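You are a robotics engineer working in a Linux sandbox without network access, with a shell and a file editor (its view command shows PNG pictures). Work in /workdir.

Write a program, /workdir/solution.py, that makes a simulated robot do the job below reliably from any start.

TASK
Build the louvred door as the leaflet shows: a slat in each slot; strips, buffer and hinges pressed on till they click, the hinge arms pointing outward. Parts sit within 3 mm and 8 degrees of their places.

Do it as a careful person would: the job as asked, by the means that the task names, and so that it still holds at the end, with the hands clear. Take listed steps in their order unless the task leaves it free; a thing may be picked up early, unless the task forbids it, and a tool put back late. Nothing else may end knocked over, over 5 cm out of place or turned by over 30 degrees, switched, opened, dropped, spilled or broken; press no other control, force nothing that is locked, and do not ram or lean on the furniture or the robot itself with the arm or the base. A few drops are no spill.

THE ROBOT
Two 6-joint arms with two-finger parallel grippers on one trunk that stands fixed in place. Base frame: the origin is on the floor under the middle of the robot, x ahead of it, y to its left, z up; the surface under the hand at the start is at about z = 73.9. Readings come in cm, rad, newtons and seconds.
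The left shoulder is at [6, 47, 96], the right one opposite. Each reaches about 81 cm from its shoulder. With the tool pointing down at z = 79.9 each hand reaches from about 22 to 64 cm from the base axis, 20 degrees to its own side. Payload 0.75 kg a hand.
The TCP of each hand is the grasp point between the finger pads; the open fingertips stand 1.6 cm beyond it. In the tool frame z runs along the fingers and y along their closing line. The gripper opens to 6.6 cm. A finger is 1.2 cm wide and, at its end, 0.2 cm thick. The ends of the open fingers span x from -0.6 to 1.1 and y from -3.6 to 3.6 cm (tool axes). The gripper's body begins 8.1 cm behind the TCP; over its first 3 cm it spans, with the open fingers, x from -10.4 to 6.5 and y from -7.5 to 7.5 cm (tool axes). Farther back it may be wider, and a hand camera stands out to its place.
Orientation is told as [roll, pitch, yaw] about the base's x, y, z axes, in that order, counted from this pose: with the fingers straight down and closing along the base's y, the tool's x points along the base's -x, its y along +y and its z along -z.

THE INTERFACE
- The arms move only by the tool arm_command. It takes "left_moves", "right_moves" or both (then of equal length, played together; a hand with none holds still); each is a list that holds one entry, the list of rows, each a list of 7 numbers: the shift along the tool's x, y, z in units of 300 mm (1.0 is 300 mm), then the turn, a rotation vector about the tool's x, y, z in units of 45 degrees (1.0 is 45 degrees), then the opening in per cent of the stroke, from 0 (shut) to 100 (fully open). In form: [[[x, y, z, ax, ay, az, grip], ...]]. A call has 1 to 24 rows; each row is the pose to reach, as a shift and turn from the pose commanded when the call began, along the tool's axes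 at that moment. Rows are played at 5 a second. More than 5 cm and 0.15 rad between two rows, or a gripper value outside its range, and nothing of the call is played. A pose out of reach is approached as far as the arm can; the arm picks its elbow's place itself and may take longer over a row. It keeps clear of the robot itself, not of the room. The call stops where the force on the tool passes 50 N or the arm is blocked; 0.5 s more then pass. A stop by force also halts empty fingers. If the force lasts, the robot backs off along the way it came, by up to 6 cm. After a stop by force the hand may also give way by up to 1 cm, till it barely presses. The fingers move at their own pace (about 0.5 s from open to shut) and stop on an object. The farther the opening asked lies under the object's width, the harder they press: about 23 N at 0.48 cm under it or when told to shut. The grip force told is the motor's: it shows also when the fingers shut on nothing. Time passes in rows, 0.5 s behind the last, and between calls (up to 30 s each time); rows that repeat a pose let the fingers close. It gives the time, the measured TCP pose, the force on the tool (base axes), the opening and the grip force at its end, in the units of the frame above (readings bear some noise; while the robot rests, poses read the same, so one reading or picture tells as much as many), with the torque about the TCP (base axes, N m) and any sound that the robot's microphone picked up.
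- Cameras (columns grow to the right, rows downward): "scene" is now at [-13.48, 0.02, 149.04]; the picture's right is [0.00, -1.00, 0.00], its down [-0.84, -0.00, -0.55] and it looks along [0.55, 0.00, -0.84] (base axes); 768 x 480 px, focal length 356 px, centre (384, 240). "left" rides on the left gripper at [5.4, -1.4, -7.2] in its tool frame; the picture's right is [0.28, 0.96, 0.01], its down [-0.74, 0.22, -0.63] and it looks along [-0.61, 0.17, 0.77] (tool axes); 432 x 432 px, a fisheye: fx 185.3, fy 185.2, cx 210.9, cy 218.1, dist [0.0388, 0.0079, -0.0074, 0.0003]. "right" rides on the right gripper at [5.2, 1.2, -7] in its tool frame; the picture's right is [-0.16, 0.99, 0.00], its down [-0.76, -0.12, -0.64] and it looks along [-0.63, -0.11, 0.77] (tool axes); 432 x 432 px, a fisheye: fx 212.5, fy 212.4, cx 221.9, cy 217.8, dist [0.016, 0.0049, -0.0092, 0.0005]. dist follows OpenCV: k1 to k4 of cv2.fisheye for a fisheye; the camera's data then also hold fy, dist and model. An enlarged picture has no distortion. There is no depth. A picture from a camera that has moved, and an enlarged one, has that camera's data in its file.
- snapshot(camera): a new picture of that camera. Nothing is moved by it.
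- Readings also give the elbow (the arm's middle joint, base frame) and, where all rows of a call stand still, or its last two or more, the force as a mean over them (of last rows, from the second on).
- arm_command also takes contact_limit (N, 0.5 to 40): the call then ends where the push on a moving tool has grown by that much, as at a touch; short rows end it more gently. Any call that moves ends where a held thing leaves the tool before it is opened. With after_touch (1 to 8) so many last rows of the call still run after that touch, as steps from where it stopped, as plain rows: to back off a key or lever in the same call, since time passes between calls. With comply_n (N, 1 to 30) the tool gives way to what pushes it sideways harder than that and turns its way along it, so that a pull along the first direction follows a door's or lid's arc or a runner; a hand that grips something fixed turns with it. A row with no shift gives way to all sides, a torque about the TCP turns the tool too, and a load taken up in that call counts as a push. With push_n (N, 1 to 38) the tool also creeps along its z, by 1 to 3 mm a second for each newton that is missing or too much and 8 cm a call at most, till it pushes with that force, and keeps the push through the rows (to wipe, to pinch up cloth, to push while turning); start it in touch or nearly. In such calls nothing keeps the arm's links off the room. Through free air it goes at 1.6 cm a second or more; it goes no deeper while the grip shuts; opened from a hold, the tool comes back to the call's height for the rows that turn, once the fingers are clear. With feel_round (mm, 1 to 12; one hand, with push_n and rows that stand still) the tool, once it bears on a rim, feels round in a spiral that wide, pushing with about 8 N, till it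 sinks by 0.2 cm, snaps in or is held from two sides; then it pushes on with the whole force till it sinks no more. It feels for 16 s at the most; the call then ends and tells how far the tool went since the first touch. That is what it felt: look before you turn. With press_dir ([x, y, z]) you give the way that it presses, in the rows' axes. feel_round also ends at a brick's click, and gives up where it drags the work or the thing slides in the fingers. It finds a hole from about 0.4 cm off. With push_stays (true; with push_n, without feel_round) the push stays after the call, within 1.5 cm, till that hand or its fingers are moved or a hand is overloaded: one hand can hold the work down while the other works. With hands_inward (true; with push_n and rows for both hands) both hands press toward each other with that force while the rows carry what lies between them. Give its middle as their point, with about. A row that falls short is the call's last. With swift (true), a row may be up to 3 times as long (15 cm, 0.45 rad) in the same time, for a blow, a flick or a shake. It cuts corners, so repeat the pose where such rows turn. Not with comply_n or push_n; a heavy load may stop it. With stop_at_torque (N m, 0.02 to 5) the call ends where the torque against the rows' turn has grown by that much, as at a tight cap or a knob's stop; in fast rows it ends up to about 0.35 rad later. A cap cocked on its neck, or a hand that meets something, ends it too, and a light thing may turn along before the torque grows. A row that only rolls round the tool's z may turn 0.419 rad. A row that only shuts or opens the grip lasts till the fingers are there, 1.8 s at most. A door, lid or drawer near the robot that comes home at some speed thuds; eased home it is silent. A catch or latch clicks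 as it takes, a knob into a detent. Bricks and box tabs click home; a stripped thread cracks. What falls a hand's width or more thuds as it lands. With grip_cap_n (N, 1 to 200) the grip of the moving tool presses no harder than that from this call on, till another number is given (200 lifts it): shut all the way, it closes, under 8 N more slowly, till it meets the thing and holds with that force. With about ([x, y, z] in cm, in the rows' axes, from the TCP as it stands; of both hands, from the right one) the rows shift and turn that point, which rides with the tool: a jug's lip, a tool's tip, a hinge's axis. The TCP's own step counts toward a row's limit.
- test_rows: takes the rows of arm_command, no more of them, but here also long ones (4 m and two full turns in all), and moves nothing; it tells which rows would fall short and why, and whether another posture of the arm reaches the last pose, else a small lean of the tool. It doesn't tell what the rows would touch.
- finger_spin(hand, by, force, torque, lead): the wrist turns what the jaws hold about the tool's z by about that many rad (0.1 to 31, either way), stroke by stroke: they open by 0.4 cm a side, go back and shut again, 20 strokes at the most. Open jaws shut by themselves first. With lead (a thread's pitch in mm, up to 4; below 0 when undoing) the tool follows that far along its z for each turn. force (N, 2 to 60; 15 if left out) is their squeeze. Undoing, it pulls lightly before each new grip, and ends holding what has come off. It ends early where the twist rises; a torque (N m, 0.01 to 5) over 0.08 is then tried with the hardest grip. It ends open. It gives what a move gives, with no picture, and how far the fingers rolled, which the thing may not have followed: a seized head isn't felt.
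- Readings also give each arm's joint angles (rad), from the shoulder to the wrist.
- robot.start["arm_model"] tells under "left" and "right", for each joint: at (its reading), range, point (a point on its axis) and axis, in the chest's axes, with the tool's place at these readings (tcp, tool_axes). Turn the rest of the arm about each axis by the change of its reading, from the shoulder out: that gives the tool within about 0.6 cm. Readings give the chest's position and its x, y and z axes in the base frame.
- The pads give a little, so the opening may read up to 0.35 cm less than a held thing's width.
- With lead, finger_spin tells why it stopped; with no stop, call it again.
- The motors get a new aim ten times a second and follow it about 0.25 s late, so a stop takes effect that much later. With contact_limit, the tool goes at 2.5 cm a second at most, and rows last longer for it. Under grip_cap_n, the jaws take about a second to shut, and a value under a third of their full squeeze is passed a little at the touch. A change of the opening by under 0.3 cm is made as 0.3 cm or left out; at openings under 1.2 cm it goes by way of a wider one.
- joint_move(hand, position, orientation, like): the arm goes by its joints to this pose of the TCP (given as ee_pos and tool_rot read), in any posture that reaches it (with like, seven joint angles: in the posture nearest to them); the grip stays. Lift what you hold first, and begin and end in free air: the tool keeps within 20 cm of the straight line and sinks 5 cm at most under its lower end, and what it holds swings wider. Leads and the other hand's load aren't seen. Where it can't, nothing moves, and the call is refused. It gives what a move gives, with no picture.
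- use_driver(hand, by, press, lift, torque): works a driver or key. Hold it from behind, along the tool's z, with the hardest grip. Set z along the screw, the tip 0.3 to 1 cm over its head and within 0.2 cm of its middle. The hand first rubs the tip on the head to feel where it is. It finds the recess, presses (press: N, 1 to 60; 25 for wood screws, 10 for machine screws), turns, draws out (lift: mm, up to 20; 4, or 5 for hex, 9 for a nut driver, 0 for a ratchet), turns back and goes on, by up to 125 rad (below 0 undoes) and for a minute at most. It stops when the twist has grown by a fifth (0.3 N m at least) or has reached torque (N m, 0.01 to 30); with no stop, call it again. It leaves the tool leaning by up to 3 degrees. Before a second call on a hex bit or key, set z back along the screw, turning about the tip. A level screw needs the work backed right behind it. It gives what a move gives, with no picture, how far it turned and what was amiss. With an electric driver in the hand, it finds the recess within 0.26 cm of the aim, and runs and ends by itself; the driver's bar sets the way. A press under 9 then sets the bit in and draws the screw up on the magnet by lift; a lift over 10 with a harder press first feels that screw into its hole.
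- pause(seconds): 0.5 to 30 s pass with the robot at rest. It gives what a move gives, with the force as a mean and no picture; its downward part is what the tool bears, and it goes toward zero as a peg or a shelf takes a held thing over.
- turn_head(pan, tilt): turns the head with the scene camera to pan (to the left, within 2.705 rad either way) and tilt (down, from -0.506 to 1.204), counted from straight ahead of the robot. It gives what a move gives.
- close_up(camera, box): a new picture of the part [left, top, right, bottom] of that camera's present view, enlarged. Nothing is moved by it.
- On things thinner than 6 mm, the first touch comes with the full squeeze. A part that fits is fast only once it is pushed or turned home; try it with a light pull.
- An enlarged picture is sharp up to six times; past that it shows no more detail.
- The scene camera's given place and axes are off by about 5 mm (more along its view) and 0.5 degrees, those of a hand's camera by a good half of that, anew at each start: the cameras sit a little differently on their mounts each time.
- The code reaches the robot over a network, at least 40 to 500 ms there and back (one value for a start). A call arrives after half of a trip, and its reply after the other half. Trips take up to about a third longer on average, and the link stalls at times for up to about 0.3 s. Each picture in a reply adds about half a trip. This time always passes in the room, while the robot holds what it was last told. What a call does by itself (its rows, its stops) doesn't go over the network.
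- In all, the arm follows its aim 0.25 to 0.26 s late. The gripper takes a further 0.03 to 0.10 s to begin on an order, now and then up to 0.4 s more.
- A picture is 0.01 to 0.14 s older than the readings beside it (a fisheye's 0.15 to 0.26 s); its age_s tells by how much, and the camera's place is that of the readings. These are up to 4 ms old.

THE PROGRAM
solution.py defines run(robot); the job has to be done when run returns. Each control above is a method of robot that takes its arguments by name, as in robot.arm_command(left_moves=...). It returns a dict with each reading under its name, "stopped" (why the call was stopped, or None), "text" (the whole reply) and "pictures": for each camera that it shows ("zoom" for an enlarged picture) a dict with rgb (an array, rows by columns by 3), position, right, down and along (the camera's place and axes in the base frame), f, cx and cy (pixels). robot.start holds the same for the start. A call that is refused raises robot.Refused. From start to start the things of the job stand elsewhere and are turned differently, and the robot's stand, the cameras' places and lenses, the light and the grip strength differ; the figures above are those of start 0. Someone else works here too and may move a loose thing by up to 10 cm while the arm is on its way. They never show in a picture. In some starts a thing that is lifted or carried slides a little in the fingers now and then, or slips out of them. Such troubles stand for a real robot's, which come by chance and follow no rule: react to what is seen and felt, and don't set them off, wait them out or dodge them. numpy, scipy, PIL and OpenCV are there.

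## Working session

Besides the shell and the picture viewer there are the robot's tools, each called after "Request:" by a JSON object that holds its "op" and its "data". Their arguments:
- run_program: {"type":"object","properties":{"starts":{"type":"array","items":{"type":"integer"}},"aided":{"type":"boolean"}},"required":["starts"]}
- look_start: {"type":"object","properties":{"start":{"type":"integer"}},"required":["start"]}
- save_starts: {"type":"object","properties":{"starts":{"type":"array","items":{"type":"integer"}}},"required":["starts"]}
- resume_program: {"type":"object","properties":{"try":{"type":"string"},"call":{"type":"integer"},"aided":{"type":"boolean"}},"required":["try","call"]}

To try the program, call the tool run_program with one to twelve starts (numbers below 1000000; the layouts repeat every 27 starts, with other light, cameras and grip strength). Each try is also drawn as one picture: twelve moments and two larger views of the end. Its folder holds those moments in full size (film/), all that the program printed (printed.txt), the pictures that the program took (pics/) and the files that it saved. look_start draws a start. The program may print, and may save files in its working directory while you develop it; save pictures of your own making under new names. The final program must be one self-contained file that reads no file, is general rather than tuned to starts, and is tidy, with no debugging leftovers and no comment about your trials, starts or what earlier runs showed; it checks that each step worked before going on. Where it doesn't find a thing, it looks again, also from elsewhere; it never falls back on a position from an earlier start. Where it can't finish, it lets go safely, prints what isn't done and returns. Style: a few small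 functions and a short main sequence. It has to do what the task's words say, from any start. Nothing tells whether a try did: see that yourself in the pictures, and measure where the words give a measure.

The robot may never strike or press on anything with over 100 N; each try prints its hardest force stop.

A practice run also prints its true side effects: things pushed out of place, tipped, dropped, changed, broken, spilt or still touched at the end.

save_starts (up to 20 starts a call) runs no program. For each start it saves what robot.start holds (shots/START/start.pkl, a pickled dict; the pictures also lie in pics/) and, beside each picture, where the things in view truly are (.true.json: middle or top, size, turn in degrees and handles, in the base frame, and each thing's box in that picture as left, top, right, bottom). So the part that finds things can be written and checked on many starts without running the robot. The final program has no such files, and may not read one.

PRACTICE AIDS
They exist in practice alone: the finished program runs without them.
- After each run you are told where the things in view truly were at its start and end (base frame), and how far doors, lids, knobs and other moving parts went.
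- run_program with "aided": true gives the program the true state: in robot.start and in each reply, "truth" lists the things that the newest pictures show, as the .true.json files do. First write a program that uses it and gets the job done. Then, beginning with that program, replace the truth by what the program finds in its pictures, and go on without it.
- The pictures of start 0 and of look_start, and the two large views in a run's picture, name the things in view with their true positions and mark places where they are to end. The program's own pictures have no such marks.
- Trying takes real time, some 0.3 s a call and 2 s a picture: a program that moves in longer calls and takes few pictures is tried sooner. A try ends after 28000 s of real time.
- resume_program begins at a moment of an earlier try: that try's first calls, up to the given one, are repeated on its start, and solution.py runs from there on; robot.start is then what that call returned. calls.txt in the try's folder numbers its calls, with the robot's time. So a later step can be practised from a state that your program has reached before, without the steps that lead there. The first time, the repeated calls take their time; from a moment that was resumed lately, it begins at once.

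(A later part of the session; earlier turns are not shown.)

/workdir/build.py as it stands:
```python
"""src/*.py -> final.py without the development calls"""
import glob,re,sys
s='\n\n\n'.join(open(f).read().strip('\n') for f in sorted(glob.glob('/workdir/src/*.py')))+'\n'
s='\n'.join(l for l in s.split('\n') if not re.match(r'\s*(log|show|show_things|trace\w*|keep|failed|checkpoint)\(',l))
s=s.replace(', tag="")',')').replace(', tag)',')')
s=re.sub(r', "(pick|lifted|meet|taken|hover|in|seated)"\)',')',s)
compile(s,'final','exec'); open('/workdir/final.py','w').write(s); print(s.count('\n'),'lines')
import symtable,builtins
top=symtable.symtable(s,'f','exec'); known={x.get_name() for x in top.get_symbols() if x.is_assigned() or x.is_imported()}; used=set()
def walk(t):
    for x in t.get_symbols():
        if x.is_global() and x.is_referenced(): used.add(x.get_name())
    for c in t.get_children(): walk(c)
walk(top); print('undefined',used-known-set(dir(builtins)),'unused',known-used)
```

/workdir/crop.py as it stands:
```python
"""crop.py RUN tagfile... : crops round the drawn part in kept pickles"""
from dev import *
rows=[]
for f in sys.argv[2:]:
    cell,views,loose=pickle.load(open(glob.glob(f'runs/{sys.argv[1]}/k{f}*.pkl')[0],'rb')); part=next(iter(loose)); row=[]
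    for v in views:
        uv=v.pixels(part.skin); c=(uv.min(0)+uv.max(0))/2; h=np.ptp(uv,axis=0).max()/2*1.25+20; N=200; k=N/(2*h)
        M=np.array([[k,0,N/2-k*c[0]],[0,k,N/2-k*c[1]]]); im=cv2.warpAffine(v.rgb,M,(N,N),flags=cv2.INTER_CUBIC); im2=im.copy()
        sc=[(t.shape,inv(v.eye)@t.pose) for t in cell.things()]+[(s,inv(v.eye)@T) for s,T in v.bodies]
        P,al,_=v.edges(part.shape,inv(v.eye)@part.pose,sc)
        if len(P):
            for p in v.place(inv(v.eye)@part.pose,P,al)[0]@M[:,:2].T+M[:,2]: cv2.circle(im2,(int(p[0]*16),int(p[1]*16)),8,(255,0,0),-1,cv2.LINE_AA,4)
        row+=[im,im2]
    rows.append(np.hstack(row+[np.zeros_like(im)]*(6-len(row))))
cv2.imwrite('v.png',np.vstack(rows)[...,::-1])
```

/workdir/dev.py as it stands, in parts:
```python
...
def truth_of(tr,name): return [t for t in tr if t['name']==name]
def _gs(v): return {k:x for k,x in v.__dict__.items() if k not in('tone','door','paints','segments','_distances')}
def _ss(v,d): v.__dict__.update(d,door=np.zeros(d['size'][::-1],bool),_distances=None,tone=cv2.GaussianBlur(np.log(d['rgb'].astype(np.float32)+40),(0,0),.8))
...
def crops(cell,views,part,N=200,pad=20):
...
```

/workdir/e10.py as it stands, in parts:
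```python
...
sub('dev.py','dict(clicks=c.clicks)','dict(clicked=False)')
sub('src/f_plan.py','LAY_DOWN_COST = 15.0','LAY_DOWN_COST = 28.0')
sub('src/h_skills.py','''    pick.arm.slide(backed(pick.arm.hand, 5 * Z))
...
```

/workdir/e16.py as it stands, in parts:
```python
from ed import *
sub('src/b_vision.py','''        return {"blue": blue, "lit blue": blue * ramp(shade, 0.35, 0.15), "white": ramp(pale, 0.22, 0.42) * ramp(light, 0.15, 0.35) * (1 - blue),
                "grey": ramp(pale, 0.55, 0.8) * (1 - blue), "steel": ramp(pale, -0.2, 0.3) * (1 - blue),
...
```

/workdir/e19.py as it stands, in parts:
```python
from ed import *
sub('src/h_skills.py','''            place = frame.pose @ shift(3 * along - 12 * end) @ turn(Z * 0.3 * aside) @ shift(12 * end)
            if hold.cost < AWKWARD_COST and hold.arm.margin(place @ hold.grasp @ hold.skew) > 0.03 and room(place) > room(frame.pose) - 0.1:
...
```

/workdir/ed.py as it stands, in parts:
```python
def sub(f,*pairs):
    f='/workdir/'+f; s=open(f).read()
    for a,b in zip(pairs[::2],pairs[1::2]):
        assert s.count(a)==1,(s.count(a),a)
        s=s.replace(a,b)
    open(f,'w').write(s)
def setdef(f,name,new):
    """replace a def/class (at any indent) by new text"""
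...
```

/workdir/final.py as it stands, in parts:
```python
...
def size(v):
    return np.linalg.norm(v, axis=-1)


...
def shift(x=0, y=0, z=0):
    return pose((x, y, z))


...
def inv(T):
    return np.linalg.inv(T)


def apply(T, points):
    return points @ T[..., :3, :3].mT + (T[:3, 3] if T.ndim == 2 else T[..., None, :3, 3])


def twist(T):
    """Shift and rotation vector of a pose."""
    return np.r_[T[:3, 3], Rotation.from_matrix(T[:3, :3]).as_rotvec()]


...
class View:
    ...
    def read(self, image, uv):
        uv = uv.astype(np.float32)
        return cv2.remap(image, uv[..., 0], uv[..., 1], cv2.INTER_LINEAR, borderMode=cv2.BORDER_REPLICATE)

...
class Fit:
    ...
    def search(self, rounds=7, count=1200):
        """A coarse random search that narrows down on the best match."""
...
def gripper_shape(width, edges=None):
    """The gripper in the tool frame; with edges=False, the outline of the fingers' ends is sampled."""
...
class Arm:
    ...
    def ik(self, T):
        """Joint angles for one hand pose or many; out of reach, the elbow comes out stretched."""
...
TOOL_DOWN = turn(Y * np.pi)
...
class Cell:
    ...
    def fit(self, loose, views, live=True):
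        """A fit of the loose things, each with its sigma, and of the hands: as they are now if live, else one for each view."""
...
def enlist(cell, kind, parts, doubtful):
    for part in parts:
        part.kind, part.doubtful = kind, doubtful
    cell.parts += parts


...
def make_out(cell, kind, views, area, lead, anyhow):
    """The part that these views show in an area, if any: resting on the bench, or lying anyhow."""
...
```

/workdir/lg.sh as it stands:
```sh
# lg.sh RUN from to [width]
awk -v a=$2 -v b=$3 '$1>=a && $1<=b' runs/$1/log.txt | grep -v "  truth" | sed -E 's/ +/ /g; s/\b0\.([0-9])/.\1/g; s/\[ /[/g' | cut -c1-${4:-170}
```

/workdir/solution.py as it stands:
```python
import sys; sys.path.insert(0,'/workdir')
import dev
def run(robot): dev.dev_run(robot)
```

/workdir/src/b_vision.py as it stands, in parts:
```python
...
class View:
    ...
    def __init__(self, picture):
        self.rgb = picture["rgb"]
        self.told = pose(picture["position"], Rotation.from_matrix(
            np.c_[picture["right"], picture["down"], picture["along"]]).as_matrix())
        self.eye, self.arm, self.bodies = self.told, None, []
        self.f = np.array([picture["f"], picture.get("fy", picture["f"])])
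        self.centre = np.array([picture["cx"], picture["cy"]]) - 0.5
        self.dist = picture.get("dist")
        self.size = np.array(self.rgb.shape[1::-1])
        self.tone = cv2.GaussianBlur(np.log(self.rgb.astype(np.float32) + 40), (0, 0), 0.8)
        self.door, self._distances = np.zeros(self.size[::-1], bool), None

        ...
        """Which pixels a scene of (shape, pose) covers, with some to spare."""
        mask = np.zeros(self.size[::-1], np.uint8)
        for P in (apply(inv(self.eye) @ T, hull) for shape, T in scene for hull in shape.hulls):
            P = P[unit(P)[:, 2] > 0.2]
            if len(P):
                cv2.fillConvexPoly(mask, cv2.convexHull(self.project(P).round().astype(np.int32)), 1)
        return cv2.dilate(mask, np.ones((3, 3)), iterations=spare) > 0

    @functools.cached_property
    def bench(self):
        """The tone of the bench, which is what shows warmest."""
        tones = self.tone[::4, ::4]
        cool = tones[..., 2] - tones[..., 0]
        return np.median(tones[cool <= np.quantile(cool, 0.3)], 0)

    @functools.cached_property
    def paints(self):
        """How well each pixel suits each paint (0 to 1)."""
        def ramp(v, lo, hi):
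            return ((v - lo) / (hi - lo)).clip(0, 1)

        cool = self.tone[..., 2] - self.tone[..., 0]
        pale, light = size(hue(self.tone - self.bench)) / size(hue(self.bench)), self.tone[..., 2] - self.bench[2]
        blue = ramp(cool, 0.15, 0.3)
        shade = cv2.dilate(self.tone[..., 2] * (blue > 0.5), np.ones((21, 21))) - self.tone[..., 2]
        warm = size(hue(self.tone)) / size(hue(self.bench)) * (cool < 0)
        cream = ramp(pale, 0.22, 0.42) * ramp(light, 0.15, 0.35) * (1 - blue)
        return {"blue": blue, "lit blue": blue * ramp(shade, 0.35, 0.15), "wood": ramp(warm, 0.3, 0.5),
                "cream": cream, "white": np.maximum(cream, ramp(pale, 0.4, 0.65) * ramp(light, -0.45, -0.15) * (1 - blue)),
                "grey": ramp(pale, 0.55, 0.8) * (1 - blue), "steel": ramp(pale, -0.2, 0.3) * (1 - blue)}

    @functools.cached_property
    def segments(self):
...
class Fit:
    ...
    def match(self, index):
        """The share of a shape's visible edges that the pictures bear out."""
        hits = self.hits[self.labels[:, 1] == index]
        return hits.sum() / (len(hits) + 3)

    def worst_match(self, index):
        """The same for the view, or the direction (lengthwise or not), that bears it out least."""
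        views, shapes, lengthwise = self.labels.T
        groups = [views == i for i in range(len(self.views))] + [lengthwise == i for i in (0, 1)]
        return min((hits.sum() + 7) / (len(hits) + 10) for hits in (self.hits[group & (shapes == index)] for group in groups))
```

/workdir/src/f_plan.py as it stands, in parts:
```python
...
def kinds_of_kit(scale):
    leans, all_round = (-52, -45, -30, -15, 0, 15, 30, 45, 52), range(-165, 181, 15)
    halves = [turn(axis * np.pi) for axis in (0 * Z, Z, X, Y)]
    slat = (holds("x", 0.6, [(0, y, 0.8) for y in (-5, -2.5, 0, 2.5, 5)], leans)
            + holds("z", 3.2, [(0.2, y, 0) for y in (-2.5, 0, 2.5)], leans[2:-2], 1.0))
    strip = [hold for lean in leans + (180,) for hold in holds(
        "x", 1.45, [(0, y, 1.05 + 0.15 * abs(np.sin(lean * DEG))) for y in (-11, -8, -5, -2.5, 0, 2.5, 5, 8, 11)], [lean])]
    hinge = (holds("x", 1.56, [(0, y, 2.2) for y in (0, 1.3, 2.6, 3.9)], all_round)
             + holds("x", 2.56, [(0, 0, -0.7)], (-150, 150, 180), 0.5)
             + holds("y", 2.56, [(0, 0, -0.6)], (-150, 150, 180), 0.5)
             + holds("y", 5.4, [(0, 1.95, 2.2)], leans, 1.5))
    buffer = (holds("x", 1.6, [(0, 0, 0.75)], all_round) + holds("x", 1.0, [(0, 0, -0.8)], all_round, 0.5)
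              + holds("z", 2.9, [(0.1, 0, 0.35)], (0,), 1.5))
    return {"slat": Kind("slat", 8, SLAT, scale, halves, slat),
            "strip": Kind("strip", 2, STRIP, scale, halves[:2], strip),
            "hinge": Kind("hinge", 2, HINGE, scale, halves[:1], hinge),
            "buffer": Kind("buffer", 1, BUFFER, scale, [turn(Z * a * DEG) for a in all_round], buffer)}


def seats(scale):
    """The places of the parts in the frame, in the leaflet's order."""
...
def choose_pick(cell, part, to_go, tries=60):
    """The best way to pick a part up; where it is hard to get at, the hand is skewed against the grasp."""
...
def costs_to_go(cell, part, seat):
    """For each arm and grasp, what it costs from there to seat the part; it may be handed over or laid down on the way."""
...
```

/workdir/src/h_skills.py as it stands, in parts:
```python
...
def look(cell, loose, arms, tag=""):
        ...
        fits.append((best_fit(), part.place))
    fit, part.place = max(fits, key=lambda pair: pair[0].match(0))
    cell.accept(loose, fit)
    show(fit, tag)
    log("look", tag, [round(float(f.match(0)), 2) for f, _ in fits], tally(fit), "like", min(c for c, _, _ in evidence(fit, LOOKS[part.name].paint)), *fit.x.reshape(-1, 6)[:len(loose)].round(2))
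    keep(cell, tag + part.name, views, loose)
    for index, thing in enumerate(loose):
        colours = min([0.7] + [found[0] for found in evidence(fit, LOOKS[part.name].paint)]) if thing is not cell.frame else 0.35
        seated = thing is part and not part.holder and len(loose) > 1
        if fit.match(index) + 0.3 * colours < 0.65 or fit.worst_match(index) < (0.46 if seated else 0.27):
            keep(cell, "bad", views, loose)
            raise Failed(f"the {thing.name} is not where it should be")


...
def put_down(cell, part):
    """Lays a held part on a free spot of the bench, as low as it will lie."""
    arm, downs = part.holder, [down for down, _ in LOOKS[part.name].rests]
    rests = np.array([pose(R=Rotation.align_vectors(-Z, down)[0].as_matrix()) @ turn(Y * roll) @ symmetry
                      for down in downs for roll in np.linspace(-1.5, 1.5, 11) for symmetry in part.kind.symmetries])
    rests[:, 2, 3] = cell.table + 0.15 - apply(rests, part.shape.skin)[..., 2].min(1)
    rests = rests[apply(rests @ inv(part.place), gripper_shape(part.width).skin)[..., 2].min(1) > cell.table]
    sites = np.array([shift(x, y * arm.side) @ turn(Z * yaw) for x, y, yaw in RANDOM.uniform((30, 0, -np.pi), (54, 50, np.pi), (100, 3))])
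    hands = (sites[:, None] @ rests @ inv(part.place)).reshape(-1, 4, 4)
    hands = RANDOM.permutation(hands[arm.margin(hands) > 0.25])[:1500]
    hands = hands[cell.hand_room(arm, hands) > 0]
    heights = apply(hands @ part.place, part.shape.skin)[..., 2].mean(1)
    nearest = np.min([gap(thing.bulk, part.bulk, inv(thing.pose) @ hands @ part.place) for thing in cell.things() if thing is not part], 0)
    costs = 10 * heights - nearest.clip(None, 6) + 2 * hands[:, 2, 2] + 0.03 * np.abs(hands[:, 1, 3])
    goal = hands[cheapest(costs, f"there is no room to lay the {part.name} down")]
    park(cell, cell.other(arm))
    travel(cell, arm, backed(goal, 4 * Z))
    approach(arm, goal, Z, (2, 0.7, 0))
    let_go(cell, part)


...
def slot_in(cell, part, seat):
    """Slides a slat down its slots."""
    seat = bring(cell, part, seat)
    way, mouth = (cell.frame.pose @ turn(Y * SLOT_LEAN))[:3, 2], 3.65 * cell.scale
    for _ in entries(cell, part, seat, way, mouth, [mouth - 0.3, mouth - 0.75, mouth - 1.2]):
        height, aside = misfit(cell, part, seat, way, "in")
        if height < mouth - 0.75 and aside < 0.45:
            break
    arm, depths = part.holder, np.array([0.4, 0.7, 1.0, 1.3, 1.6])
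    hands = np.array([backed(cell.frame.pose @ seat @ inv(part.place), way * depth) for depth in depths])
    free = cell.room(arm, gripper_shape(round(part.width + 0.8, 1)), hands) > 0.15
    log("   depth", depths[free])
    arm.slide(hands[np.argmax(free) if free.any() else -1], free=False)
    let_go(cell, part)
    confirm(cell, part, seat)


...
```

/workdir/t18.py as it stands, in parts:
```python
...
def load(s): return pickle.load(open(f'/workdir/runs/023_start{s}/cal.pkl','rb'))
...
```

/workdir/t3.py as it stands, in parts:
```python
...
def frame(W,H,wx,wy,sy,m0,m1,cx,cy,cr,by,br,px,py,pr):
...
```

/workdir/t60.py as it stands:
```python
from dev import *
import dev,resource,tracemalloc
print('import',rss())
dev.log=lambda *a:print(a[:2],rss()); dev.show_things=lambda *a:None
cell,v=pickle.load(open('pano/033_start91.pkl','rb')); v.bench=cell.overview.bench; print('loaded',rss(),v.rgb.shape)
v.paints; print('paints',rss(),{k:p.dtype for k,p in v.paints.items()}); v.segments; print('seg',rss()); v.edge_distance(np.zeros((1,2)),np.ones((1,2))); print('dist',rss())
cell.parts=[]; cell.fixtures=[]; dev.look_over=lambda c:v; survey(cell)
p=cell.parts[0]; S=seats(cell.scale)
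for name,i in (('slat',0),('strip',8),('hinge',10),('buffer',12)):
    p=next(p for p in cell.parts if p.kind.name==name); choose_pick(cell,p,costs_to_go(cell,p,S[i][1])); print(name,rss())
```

```bash
cd /workdir && for r in "125 636 690" "115 624 656" "120 562 568" "114 863 868" "110 948 957"; do set -- $r; echo "== $1"; sh lg.sh 034_start$1 $2 $3 150 | grep -v "find [rsbh][tuoia]"; done; for r in "125 0652" "115 0632" "120 0568" "114 0868"; do set -- $r; python crop.py 034_start$1 $2; cp v.png a$1.png; done; python -c "
import cv2,numpy as np
cv2.imwrite('v.png',np.vstack([cv2.imread(f'a{s}.png') for s in (125,115,120,114)]))"
```

```text
== 125
 636 err 3.78 [.05 .083 -.065 .001 -.004 .002] .83
 637 rel 3.23 [-.141 -.11 3.194 0. -.002 .003] [13.2 -21.1 -7.2]
 638 rel 2.78 [-.028 -.147 2.547 -0. -.002 0. ] [3. -5. -1.5]
 639 rel 2.33 [.032 .012 2.694 .006 -.007 .001] [5.5 -9.6 -.7]
 644 look in [.76] 56/73 59/80 24/29 w68 | 116/127 379/445 190/201 w84 like .36 [.03 .04 .34 .01 -.02 .01] [-0. -0. .01 -0. 0. -0. ]
 644 misfit 2.4 .19 [.113 .114 2.297 -.014 .005 -.001]
 644 depth [.7 1. 1.3 1.6]
 652 look seated [.81] 79/81 12/40 44/46 w39 | 186/199 472/539 221/242 w87 like .59 [-0. -.03 -.04 0. 0. 0. ] [.01 .01 0. -0. -0. 0. ]
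 652 FAILED the slat is not where it should be
 664 frame [.34, .49, .71, .89] .97 [44.767 3.017 76.765 -0. -0. -1.682]
 664 find [] 3 []
 664 witness 107 4.29
 666 witness 335 5.07
 673 look seated [.8] 75/79 43/81 58/60 w55 | 238/281 317/360 324/347 w84 like .5 [-0. -.03 -.06 0. 0. -0. ] [.01 0. -.01 0. -0. 0. ]
 673 misfit .08 .04 [.06 -.012 -.025 -.002 .001 -.002]
 673 ===== strip 8
 683 pick right w1.4 at [0. 0. 1.1] z[0. -.3 -1. ] x[-0. -1. .3] 1.85 0 [0. 0. 0.]
 688 look pick [.7] 207/299 126/176 w68 like .92 [.02 .01 -.02 .01 -0. 0. ]
== 115
 624 look in [.85] 27/29 35/49 41/42 w71 | 87/97 243/258 121/132 w88 like .4 [.02 .01 -.1 -0. -.01 -.01] [-.01 -0. .01 0. -0. -0. ]
 624 misfit 2.19 .1 [-.06 -.027 2.116 .01 .002 .005]
 624 depth [1. 1.3 1.6]
 632 look seated [.75] 50/53 9/39 49/51 w34 | 168/191 274/294 143/155 w87 like .66 [-0. -.04 -.07 -0. -0. -0. ] [-0. 0. 0. -0. -0. -0.]
 632 FAILED the slat is not where it should be
 643 frame [.42, .5, .57, .71, .87, .88] .94 [38.331 2.063 77.922 -0. -0. -1.749]
 643 find [] 1 []
 643 find [] 3 []
 643 witness 170 5.03
 646 witness 155 4.15
 654 look seated [.95] 76/78 76/82 75/77 w70 | 477/571 224/258 240/258 w83 like .51 [-.01 -.05 -.03 0. 0. 0. ] [0. -0. -0. 0. 0. 0.]
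 654 misfit .05 .06 [.057 .002 .001 -.003 .001 -.001]
 654 ===== strip 8
== 120
 568 look pick [.51] 151/305 135/254 w12 like .56 [-.02 -.1 .08 -0. -.01 -0. ]
 568 FAILED the strip is not where it should be
== 114
 863 look lifted [.38, .43] 71/182 31/53 w40 like .58 [-.24 .03 .08 -.01 -.12 .03]
 866 err .1 [-.058 -.007 .095 .002 .001 -.001] 1.11
 868 FAILED the hinge is not where it should be
== 110
 948 pick right w1.7 at [0. 0. 2.3] z[0. 1. .3] x[-0. .3 -1. ] 13.3 10 [-.165 .02 -.171]
 954 look pick [.72] 92/125 0/0 w70 like .51 [.11 -.25 .02 -.02 0. .01]
 957 FAILED something is in the right hand's wayTraceback (most recent call last):
  File "/workdir/crop.py", line 5, in <module>
    cell,views,loose=pickle.load(open(glob.glob(f'runs/{sys.argv[1]}/k{f}*.pkl')[0],'rb')); part=next(iter(loose)); row=[]
                                      ~~~~~~~~~~~~~~~~~~~~~~~~~~~~~~~~~~~~~~~~~~^^^
IndexError: list index out of range
```

View /workdir/v.png

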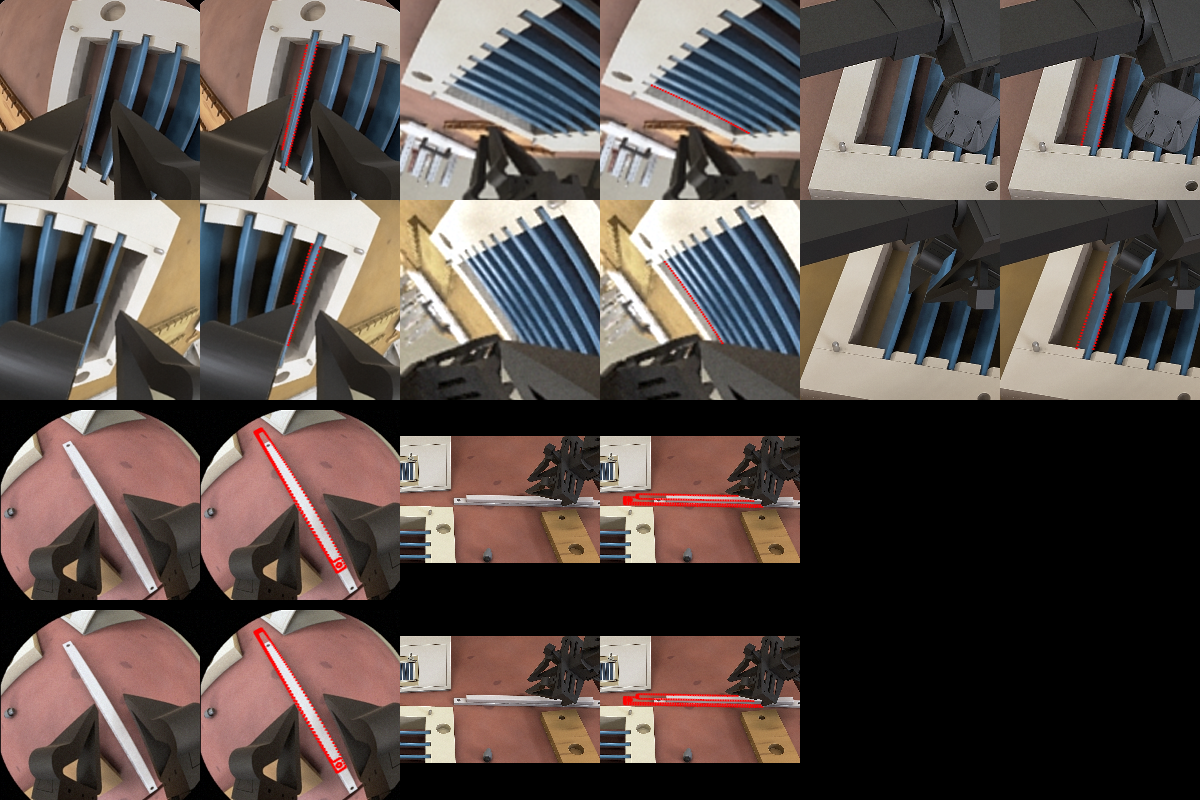

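```bash
cd /workdir; cat > t62.py <<'E'
import glob,re
for f in sorted(glob.glob('runs/028_*/log.txt')+glob.glob('runs/03[1-4]_start*/log.txt')):
    L=open(f).read().split('\n'); name=''
    for i,l in enumerate(L):
        if '=====' in l: name=l.split()[2]
        if 'look seated' in l:
            m=float(re.search(r'seated \[([\d.]+)',l)[1]); w=int(re.search(r' w(\d+)',l)[1]); like=float(re.search(r'like ([\d.]+)',l)[1])
            if w<53 and m+.3*min(.7,like)>=.62 and w>=25: print(f[5:8],f[14:-8],l.split()[0],name,m,w,like,re.sub(' +',' ',L[i+1])[5:32])
E
python t62.py | paste - -
```

```text
031 38 631 slat 0.83 52 0.36 misfit 0.03 0.05 [ 0.037 0.	032 42 663 strip 0.49 35 0.68 misfit 0.14 0.1 [ 0.043 -0.
032 42 675 strip 0.49 39 0.61 misfit 0.21 0.2 [ 0.065 0.1	032 42 721 strip 0.57 40 0.58 misfit 0.28 0.12 [ 0.035 0.
033 62 576 slat 0.84 41 0.58 FAILED the slat is not wher	034 115 632 slat 0.75 34 0.66 FAILED the slat is not wher
034 125 652 slat 0.81 39 0.59 FAILED the slat is not wher	
```

```bash
cd /workdir && cat > e20.py <<'E'
from ed import *
sub('src/h_skills.py','''        seated = thing is part and not part.holder and len(loose) > 1
        if fit.match(index) + 0.3 * colours < 0.65 or fit.worst_match(index) < (0.46 if seated else 0.27):
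''','''        strict = thing is part and not part.holder and len(loose) > 1 and fit.match(index) < 0.7
        if fit.match(index) + 0.3 * colours < 0.65 or fit.worst_match(index) < (0.46 if strict else 0.27):
''','[mouth - 0.3, mouth - 0.75, mouth - 1.2]','mouth - np.array([0.3, 0.75, 1.2, 1.65])',
'if height < mouth - 0.75 and aside < 0.45:','if height < mouth - 1.1 and aside < 0.28:',
'''    rests[:, 2, 3] = cell.table + 0.15 - apply(rests, part.shape.skin)[..., 2].min(1)
    rests = rests[apply(rests @ inv(part.place), gripper_shape(part.width).skin)[..., 2].min(1) > cell.table]
''','''    skins = np.r_[part.shape.skin, apply(inv(part.place), gripper_shape(part.width).skin)]
    rests[:, 2, 3] = cell.table + 0.15 - apply(rests, skins)[..., 2].min(1)
    falls = apply(rests, part.shape.skin)[..., 2].min(1)
    rests = rests[falls < falls.min() + 0.3]
''')
sub('src/f_plan.py','[(0.2, y, 0) for y in (-2.5, 0, 2.5)]','[(0.2, y, 0) for y in (-6.5, -4.5, -2.5, 0, 2.5, 4.5, 6.5)]')
sub('src/b_vision.py','return ((v - lo) / (hi - lo)).clip(0, 1)','return ((v - lo) / (hi - lo)).clip(0, 1).astype(np.float16)',
'self.door, self._distances = np.zeros(self.size[::-1], bool), None','self.door = np.zeros(self.size[::-1], bool)')
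setdef('src/b_vision.py','edge_distance','''    @functools.cached_property
    def distances(self):
        """For each of eight directions, the pixels from everywhere to the nearest edge that runs about that way."""
        gx, gy = (cv2.Sobel(self.tone, cv2.CV_32F, *d, scale=125).astype(np.int16) for d in ((1, 0), (0, 1)))
        edges = np.nonzero(cv2.Canny(gx, gy, 14, 28, L2gradient=True))
        way = np.angle(np.sum((gx[edges] + 1j * gy[edges]) ** 2, 1))
        maps = np.ones((8, *self.size[::-1]), np.float16)
        for k, plain in enumerate(maps):
            plain[edges] = np.cos(way - k * np.pi / 4) <= 0.72
            plain[:] = cv2.distanceTransform(plain.astype(np.uint8), cv2.DIST_L2, 3).clip(0, 100)
        return maps

    def edge_distance(self, uv, normals):
        way = np.round(np.arctan2(normals[..., 1], normals[..., 0]) * 8 / np.pi).astype(int) % 8
        ij = np.round(uv).astype(int).clip(0, self.size - 1)
        return self.distances[way, ij[..., 1], ij[..., 0]].astype(np.float32)
''')
sub('dev.py',"'segments','_distances')","'segments','_distances','distances')")
E
python e20.py; python build.py; python t60.py | tail -12 | head -6
cat > t63.py <<'E'
from dev import *
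for k in ('0640','0702','0729'):
    cell,views,name,area,lead=pickle.load(open(f'runs/034_start124/k{k}_about.pkl','rb'))
    cell.kinds=kinds_of_kit(cell.scale); kind=cell.kinds['slat']
    for p in cell.parts: p.kind=cell.kinds[p.kind.name]
    for a in cell.arms: a.read=a.ik(shift(24,54*a.side,110)@TOOL_DOWN)
    found=make_out(cell,kind,views,area,lead,True); enlist(cell,kind,found,False); p=found[0]; print(twist(inv(cell.frame.pose)@p.pose))
    t=time.time(); choose_pick(cell,p,costs_to_go(cell,p,seats(cell.scale)[7][1])); print(time.time()-t)
    cv2.imwrite(f'a{k}.png',crops(cell,views,p,230)[...,::-1])
cv2.imwrite('v.png',np.vstack([cv2.imread(f'a{k}.png') for k in ('0640','0702')]))
E
python t63.py
```

```text
1932 lines
undefined set() unused {'run'}
('find', 'strip') ['292664', '292664']
('find', 'hinge') ['328340', '245952']
('find', 'buffer') ['328340', '245956']
('find', 'holder') ['361752', '256600']
('pick', 'left') ['361752', '256664']
slat ['361752', '256664']
   0 find slat 1 ['*68', '*51', '47', '45'] [40.8 20.4 75.9] [40.  10.1 77.2]
[-9.52   0.783 -1.181 -2.085 -0.018  1.874]
   0 pick left w3.2 at [0.2 4.4 0. ] z[ 0.9 -0.5 -0. ] x[-0.5 -0.9 -0. ] 17.13 18 [ 0.238  0.007 -0.203]
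3.164116382598877
   0 find slat 1 ['*82', '81', '76', '48'] [41.4 22.  75.9]
[-9.874  0.819 -1.238  0.388  1.489 -0.013]
   0 pick left w3.2 at [0.2 4.4 0. ] z[ 0.9 -0.5 -0. ] x[-0.5 -0.9 -0. ] 19.32 16 [ 0.386 -0.105 -0.197]
4.080444812774658
   0 find slat 1 ['*88', '88', '78', '42'] [41.3 22.1 75.9]
[-9.974  0.797 -1.206  0.38   1.544  0.004]
   0 pick left w3.2 at [0.2 2.5 0. ] z[ 1.  -0.3 -0. ] x[-0.3 -1.  -0. ] 21.34 44 [0.343 0.143 0.383]
5.823894739151001
```

View /workdir/v.png

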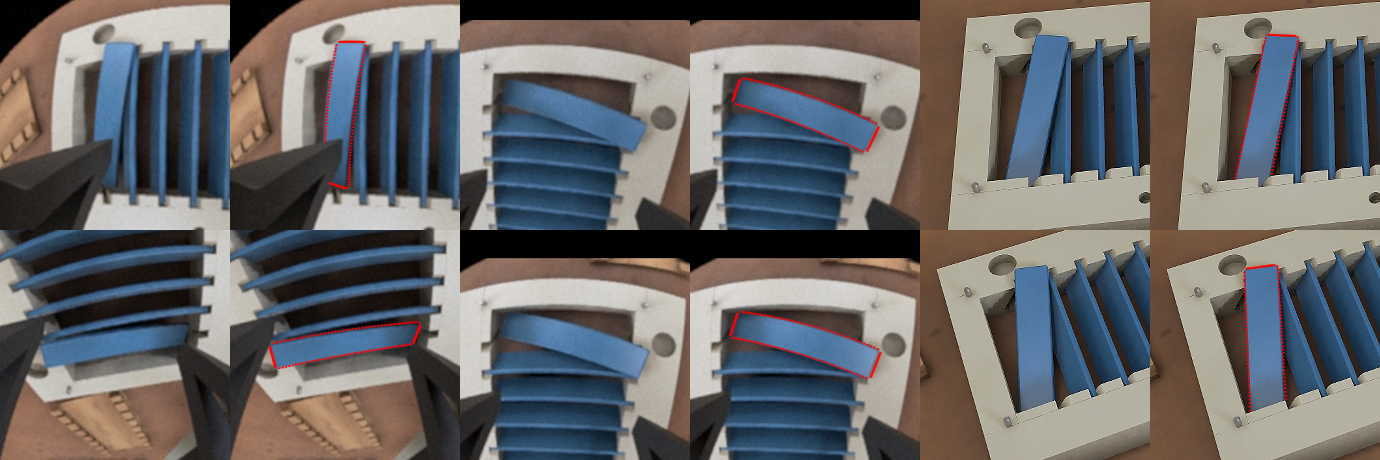

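```bash
cd /workdir && python build.py && cp final.py solution.py && rm -rf bak/src_035 && cp -r src bak/src_035; grep -n "log(\|keep(\|show(\|tag\|truth" solution.py | head
```

```text
1932 lines
undefined set() unused {'run'}
222:        self.tone = cv2.GaussianBlur(np.log(self.rgb.astype(np.float32) + 40), (0, 0), 0.8)
872:def vantages(cell, arm, point, distance, tilt=0.35, count=300):
886:    hands, views, postures = vantages(cell, arm, cell.frame.pose[:3, 3] + 6 * arm.side * Y, 20), [], []
1418:        arm, hands = max(((arm, vantages(cell, arm, point, k * (11 + reach / 2), 0.35 * k)) for arm in cell.arms), key=lambda pair: len(pair[1]))
1700:    hands = [hand for distance in (16, 24) for hand in vantages(cell, witness, part.skin.mean(0) - 3 * Z, distance, 0.6, 1200)]
```

Request:
{"op": "run_program", "data": {"starts": [138,145,151]}}

```text
start 138: the program ran to its end; ended at 1931 s after 1224 calls; force stops 0; side effects: none; picture: runs/035_start138/film.png
truly, at the start (base frame, cm): door frame middle [38.6, 0.6, 77.0], turned -16.0 degrees; louvre slat middle [36.1, 35.6, 77.2], turned 81.0 degrees; louvre slat middle [37.4, 33.1, 77.2], turned 81.0 degrees; louvre slat middle [38.7, 30.6, 77.2], turned 81.0 degrees; louvre slat middle [39.9, 28.1, 77.2], turned 81.0 degrees; louvre slat middle [41.2, 25.6, 77.2], turned 81.0 degrees; louvre slat middle [42.4, 23.1, 77.2], turned 81.0 degrees; louvre slat middle [43.7, 20.5, 77.2], turned 81.0 degrees; louvre slat middle [45.0, 18.0, 77.2], turned 81.0 degrees; cover strip middle [32.3, -19.9, 75.7], turned -10.0 degrees; cover strip middle [32.1, -27.4, 75.7], turned -21.0 degrees; door hinge middle [39.4, -45.4, 76.9], turned -50.0 degrees; door hinge middle [49.0, -40.9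, 76.9], turned -166.0 degrees; door buffer middle [35.3, -15.2, 75.7], turned -98.0 degrees; hinge holder middle [29.0, -37.2, 75.7], turned -99.0 degrees; slat rack middle [40.5, 26.8, 75.9], turned -63.0 degrees
truly, at the end (base frame, cm): door frame middle [38.5, 0.6, 77.0], turned -13.0 degrees; louvre slat middle [28.9, 2.8, 76.6], turned 167.0 degrees; louvre slat middle [31.7, 2.2, 76.6], turned 167.0 degrees; louvre slat middle [34.4, 1.6, 76.6], turned 167.0 degrees; louvre slat middle [37.1, 0.8, 76.6], turned 167.0 degrees; louvre slat middle [39.9, 0.2, 76.6], turned 167.0 degrees; louvre slat middle [42.6, -0.4, 76.6], turned 167.0 degrees; louvre slat middle [45.3, -1.0, 76.6], turned 167.0 degrees; louvre slat middle [48.1, -1.7, 76.6], turned 167.0 degrees; cover strip middle [36.9, -6.6, 78.9], turned 167.0 degrees; cover strip middle [40.1, 7.7, 78.9], turned -13.0 degrees; door hinge middle [50.6, 9.3, 79.0], turned -13.0 degrees; door hinge middle [31.4, 13.6, 79.0], turned -13.0 degrees; door buffer middle [36.3, -8.8, 78.5], turned -96.0 degrees; hinge holder middle [29.0, -37.2, 75.7], turned -99.0 degrees; plinth clip middle [27.4, -74.3, 77.0], turned -99.0 degrees
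The door is built.

start 145: the program ran to its end; ended at 1857 s after 1153 calls; force stops 0; side effects: lv holder was pushed out of place; picture: runs/035_start145/film.png
truly, at the start (base frame, cm): door frame middle [42.2, 2.1, 76.5], turned -88.0 degrees; louvre slat middle [36.7, 46.5, 76.7], turned 167.0 degrees; louvre slat middle [37.2, 43.2, 76.7], turned 168.0 degrees; louvre slat middle [36.6, 40.1, 76.7], turned 168.0 degrees; louvre slat middle [35.9, 37.0, 76.7], turned 168.0 degrees; louvre slat middle [35.2, 34.0, 76.7], turned 168.0 degrees; louvre slat middle [34.5, 30.9, 76.7], turned 168.0 degrees; louvre slat middle [33.8, 27.9, 76.7], turned 168.0 degrees; louvre slat middle [33.1, 24.8, 76.7], turned 168.0 degrees; cover strip middle [49.7, -22.8, 75.0], turned -177.0 degrees; cover strip middle [47.9, -28.3, 75.0], turned 10.0 degrees; door hinge middle [66.8, -39.1, 76.3], turned -117.0 degrees; door hinge middle [28.0, -23.5, 76.3], turned 104.0 degrees; door buffer middle [58.8, -3.7, 75.0], turned -95.0 degrees; slat rack middle [35.5, 35.5, 75.2], turned -103.0 degrees; hinge holder middle [44.0, -39.3, 77.8], turned 102.0 degrees
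truly, at the end (base frame, cm): door frame middle [38.6, 2.6, 76.5], turned -106.0 degrees; louvre slat middle [41.7, 13.1, 76.1], turned -106.0 degrees; louvre slat middle [40.7, 10.1, 76.1], turned 74.0 degrees; louvre slat middle [39.8, 7.1, 76.1], turned 74.0 degrees; louvre slat middle [39.0, 4.1, 76.1], turned 74.0 degrees; louvre slat middle [38.1, 1.1, 76.1], turned 74.0 degrees; louvre slat middle [37.2, -1.9, 76.1], turned 74.0 degrees; louvre slat middle [36.3, -4.9, 76.1], turned 74.0 degrees; louvre slat middle [35.4, -7.9, 76.1], turned 74.0 degrees; cover strip middle [30.8, 4.9, 78.6], turned -106.0 degrees; cover strip middle [46.4, 0.3, 78.6], turned 73.0 degrees; door hinge middle [47.5, -11.4, 78.7], turned -106.0 degrees; door hinge middle [53.7, 9.6, 78.7], turned -106.0 degrees; door buffer middle [28.3, 5.6, 78.1], turned 61.0 degrees; cupboard top middle [34.9, 65.9, 77.4], turned -175.0 degrees; board rest middle [34.8, 61.6, 74.8], turned -83.0 degrees
The door is built.

start 151: the program ran to its end; ended at 2374 s after 1251 calls; force stops 0; side effects: none; picture: runs/035_start151/film.png
truly, at the start (base frame, cm): door frame middle [41.1, 10.6, 75.8], turned -84.0 degrees; louvre slat middle [32.6, 53.8, 76.0], turned 96.0 degrees; louvre slat middle [34.1, 51.3, 76.0], turned 96.0 degrees; louvre slat middle [35.7, 48.7, 76.0], turned 96.0 degrees; louvre slat middle [37.2, 46.2, 76.0], turned 96.0 degrees; louvre slat middle [38.7, 43.6, 76.0], turned 96.0 degrees; louvre slat middle [40.2, 41.1, 76.0], turned 96.0 degrees; louvre slat middle [41.7, 38.5, 76.0], turned 96.0 degrees; louvre slat middle [43.3, 36.0, 76.0], turned 96.0 degrees; cover strip middle [47.1, -9.4, 74.5], turned 7.0 degrees; cover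 strip middle [47.3, -16.7, 74.5], turned 3.0 degrees; door hinge middle [69.5, -27.9, 75.7], turned 129.0 degrees; door hinge middle [35.4, -33.9, 75.0], turned 92.0 degrees; door buffer middle [52.0, -34.5, 74.4], turned 62.0 degrees; slat rack middle [37.9, 44.9, 74.6], turned -59.0 degrees; hinge holder middle [44.1, -25.9, 74.5], turned 101.0 degrees
truly, at the end (base frame, cm): door frame middle [41.0, 10.6, 75.8], turned -83.0 degrees; louvre slat middle [39.9, 20.9, 75.5], turned -83.0 degrees; louvre slat middle [40.2, 17.9, 75.5], turned -83.0 degrees; louvre slat middle [40.6, 15.0, 75.5], turned -83.0 degrees; louvre slat middle [40.9, 12.0, 75.5], turned 97.0 degrees; louvre slat middle [41.2, 9.1, 75.5], turned 97.0 degrees; louvre slat middle [41.5, 6.1, 75.5], turned 97.0 degrees; louvre slat middle [42.0, 3.2, 75.5], turned 97.0 degrees; louvre slat middle [42.2, 0.2, 75.5], turned 97.0 degrees; cover strip middle [33.4, 9.7, 77.8], turned 97.0 degrees; cover strip middle [48.7, 11.5, 77.8], turned 97.0 degrees; door hinge middle [54.0, 1.6, 78.0], turned -83.0 degrees; door hinge middle [51.6, 22.3, 78.0], turned -83.0 degrees; door buffer middle [30.9, 9.4, 77.4], turned 76.0 degrees; slat rack middle [38.0, 44.9, 74.6], turned -59.0 degrees; cupboard top middle [36.7, 75.6, 76.9], turned -174.0 degrees
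The door is built.
```

```bash
cd /workdir && ls && ls runs | tail -8 && ls runs/035_start145 && cat runs/035_start145/printed.txt && wc -l runs/035_start145/calls.txt && ls runs/035_start145/film && wc -l src/*.py
```

```text
__pycache__
a.png
a0640.png
a0702.png
a0729.png
a114.png
a115.png
a120.png
a125.png
arm_obs.pkl
bak
build.py
bundle.py
crop.py
dev.py
e1.py
e10.py
e11.py
e12.py
e13.py
e14.py
e15.py
e16.py
e17.py
e18.py
e19.py
e2.py
e20.py
e3.py
e4.py
e5.py
e6.py
e7.py
e8.py
e9.py
ed.py
exp_app.py
exp_base.py
exp_cal.py
exp_press.py
exp_slats.py
final.py
hard10.pkl
hard17.pkl
hb
lg.sh
mont.py
o1
o1.png
o2
o_0.txt
o_1.txt
o_2.txt
o_3.txt
o_4.txt
pano
pics
runs
shots
slips.py
sol_dev.py
sol_drop.py
sol_near.py
solution.py
src
st.py
start0
t1.py
t10.py
t11.py
t12.py
t13.py
t13.sh
t14.py
t15.py
t16.py
t17.py
t18.py
t19.py
t2.py
t20.py
t21.py
t22.py
t23.py
t24.py
t25.py
t26.py
t27.py
t28.py
t29.py
t3.py
t30.py
t31.py
t32.py
t33.py
t34.py
t35.py
t36.py
t37.py
t38.py
t39.py
t4.py
t40.py
t41.py
t42.py
t43.py
t44.py
t45.py
t46.py
t47.py
t48.py
t49.py
t49.sh
t5.py
t50.py
t51.py
t51.sh
t52.py
t53.py
t54.py
t55.py
t56.py
t56.sh
t57.py
t58.py
t58.sh
t59.py
t6.py
t60.py
t61.py
t62.py
t63.py
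t7.py
t8.py
t9.py
v
v.png
034_start119
034_start120
034_start123
034_start124
034_start125
035_start138
035_start145
035_start151
calls.txt
film
film.png
pics
printed.txt
solution.py
The door is built.
1153 runs/035_start145/calls.txt
00_0s.png
01_45s.png
02_100s.png
03_172s.png
04_271s.png
05_417s.png
06_683s.png
07_844s.png
08_1042s.png
09_1285s.png
10_1584s.png
11_1857s.png
   87 src/a_geom.py
  341 src/b_vision.py
   98 src/c_shapes.py
  171 src/d_arm.py
  255 src/e_cell.py
  165 src/f_plan.py
  367 src/g_find.py
  412 src/h_skills.py
   67 src/z_main.py
 1963 total
```

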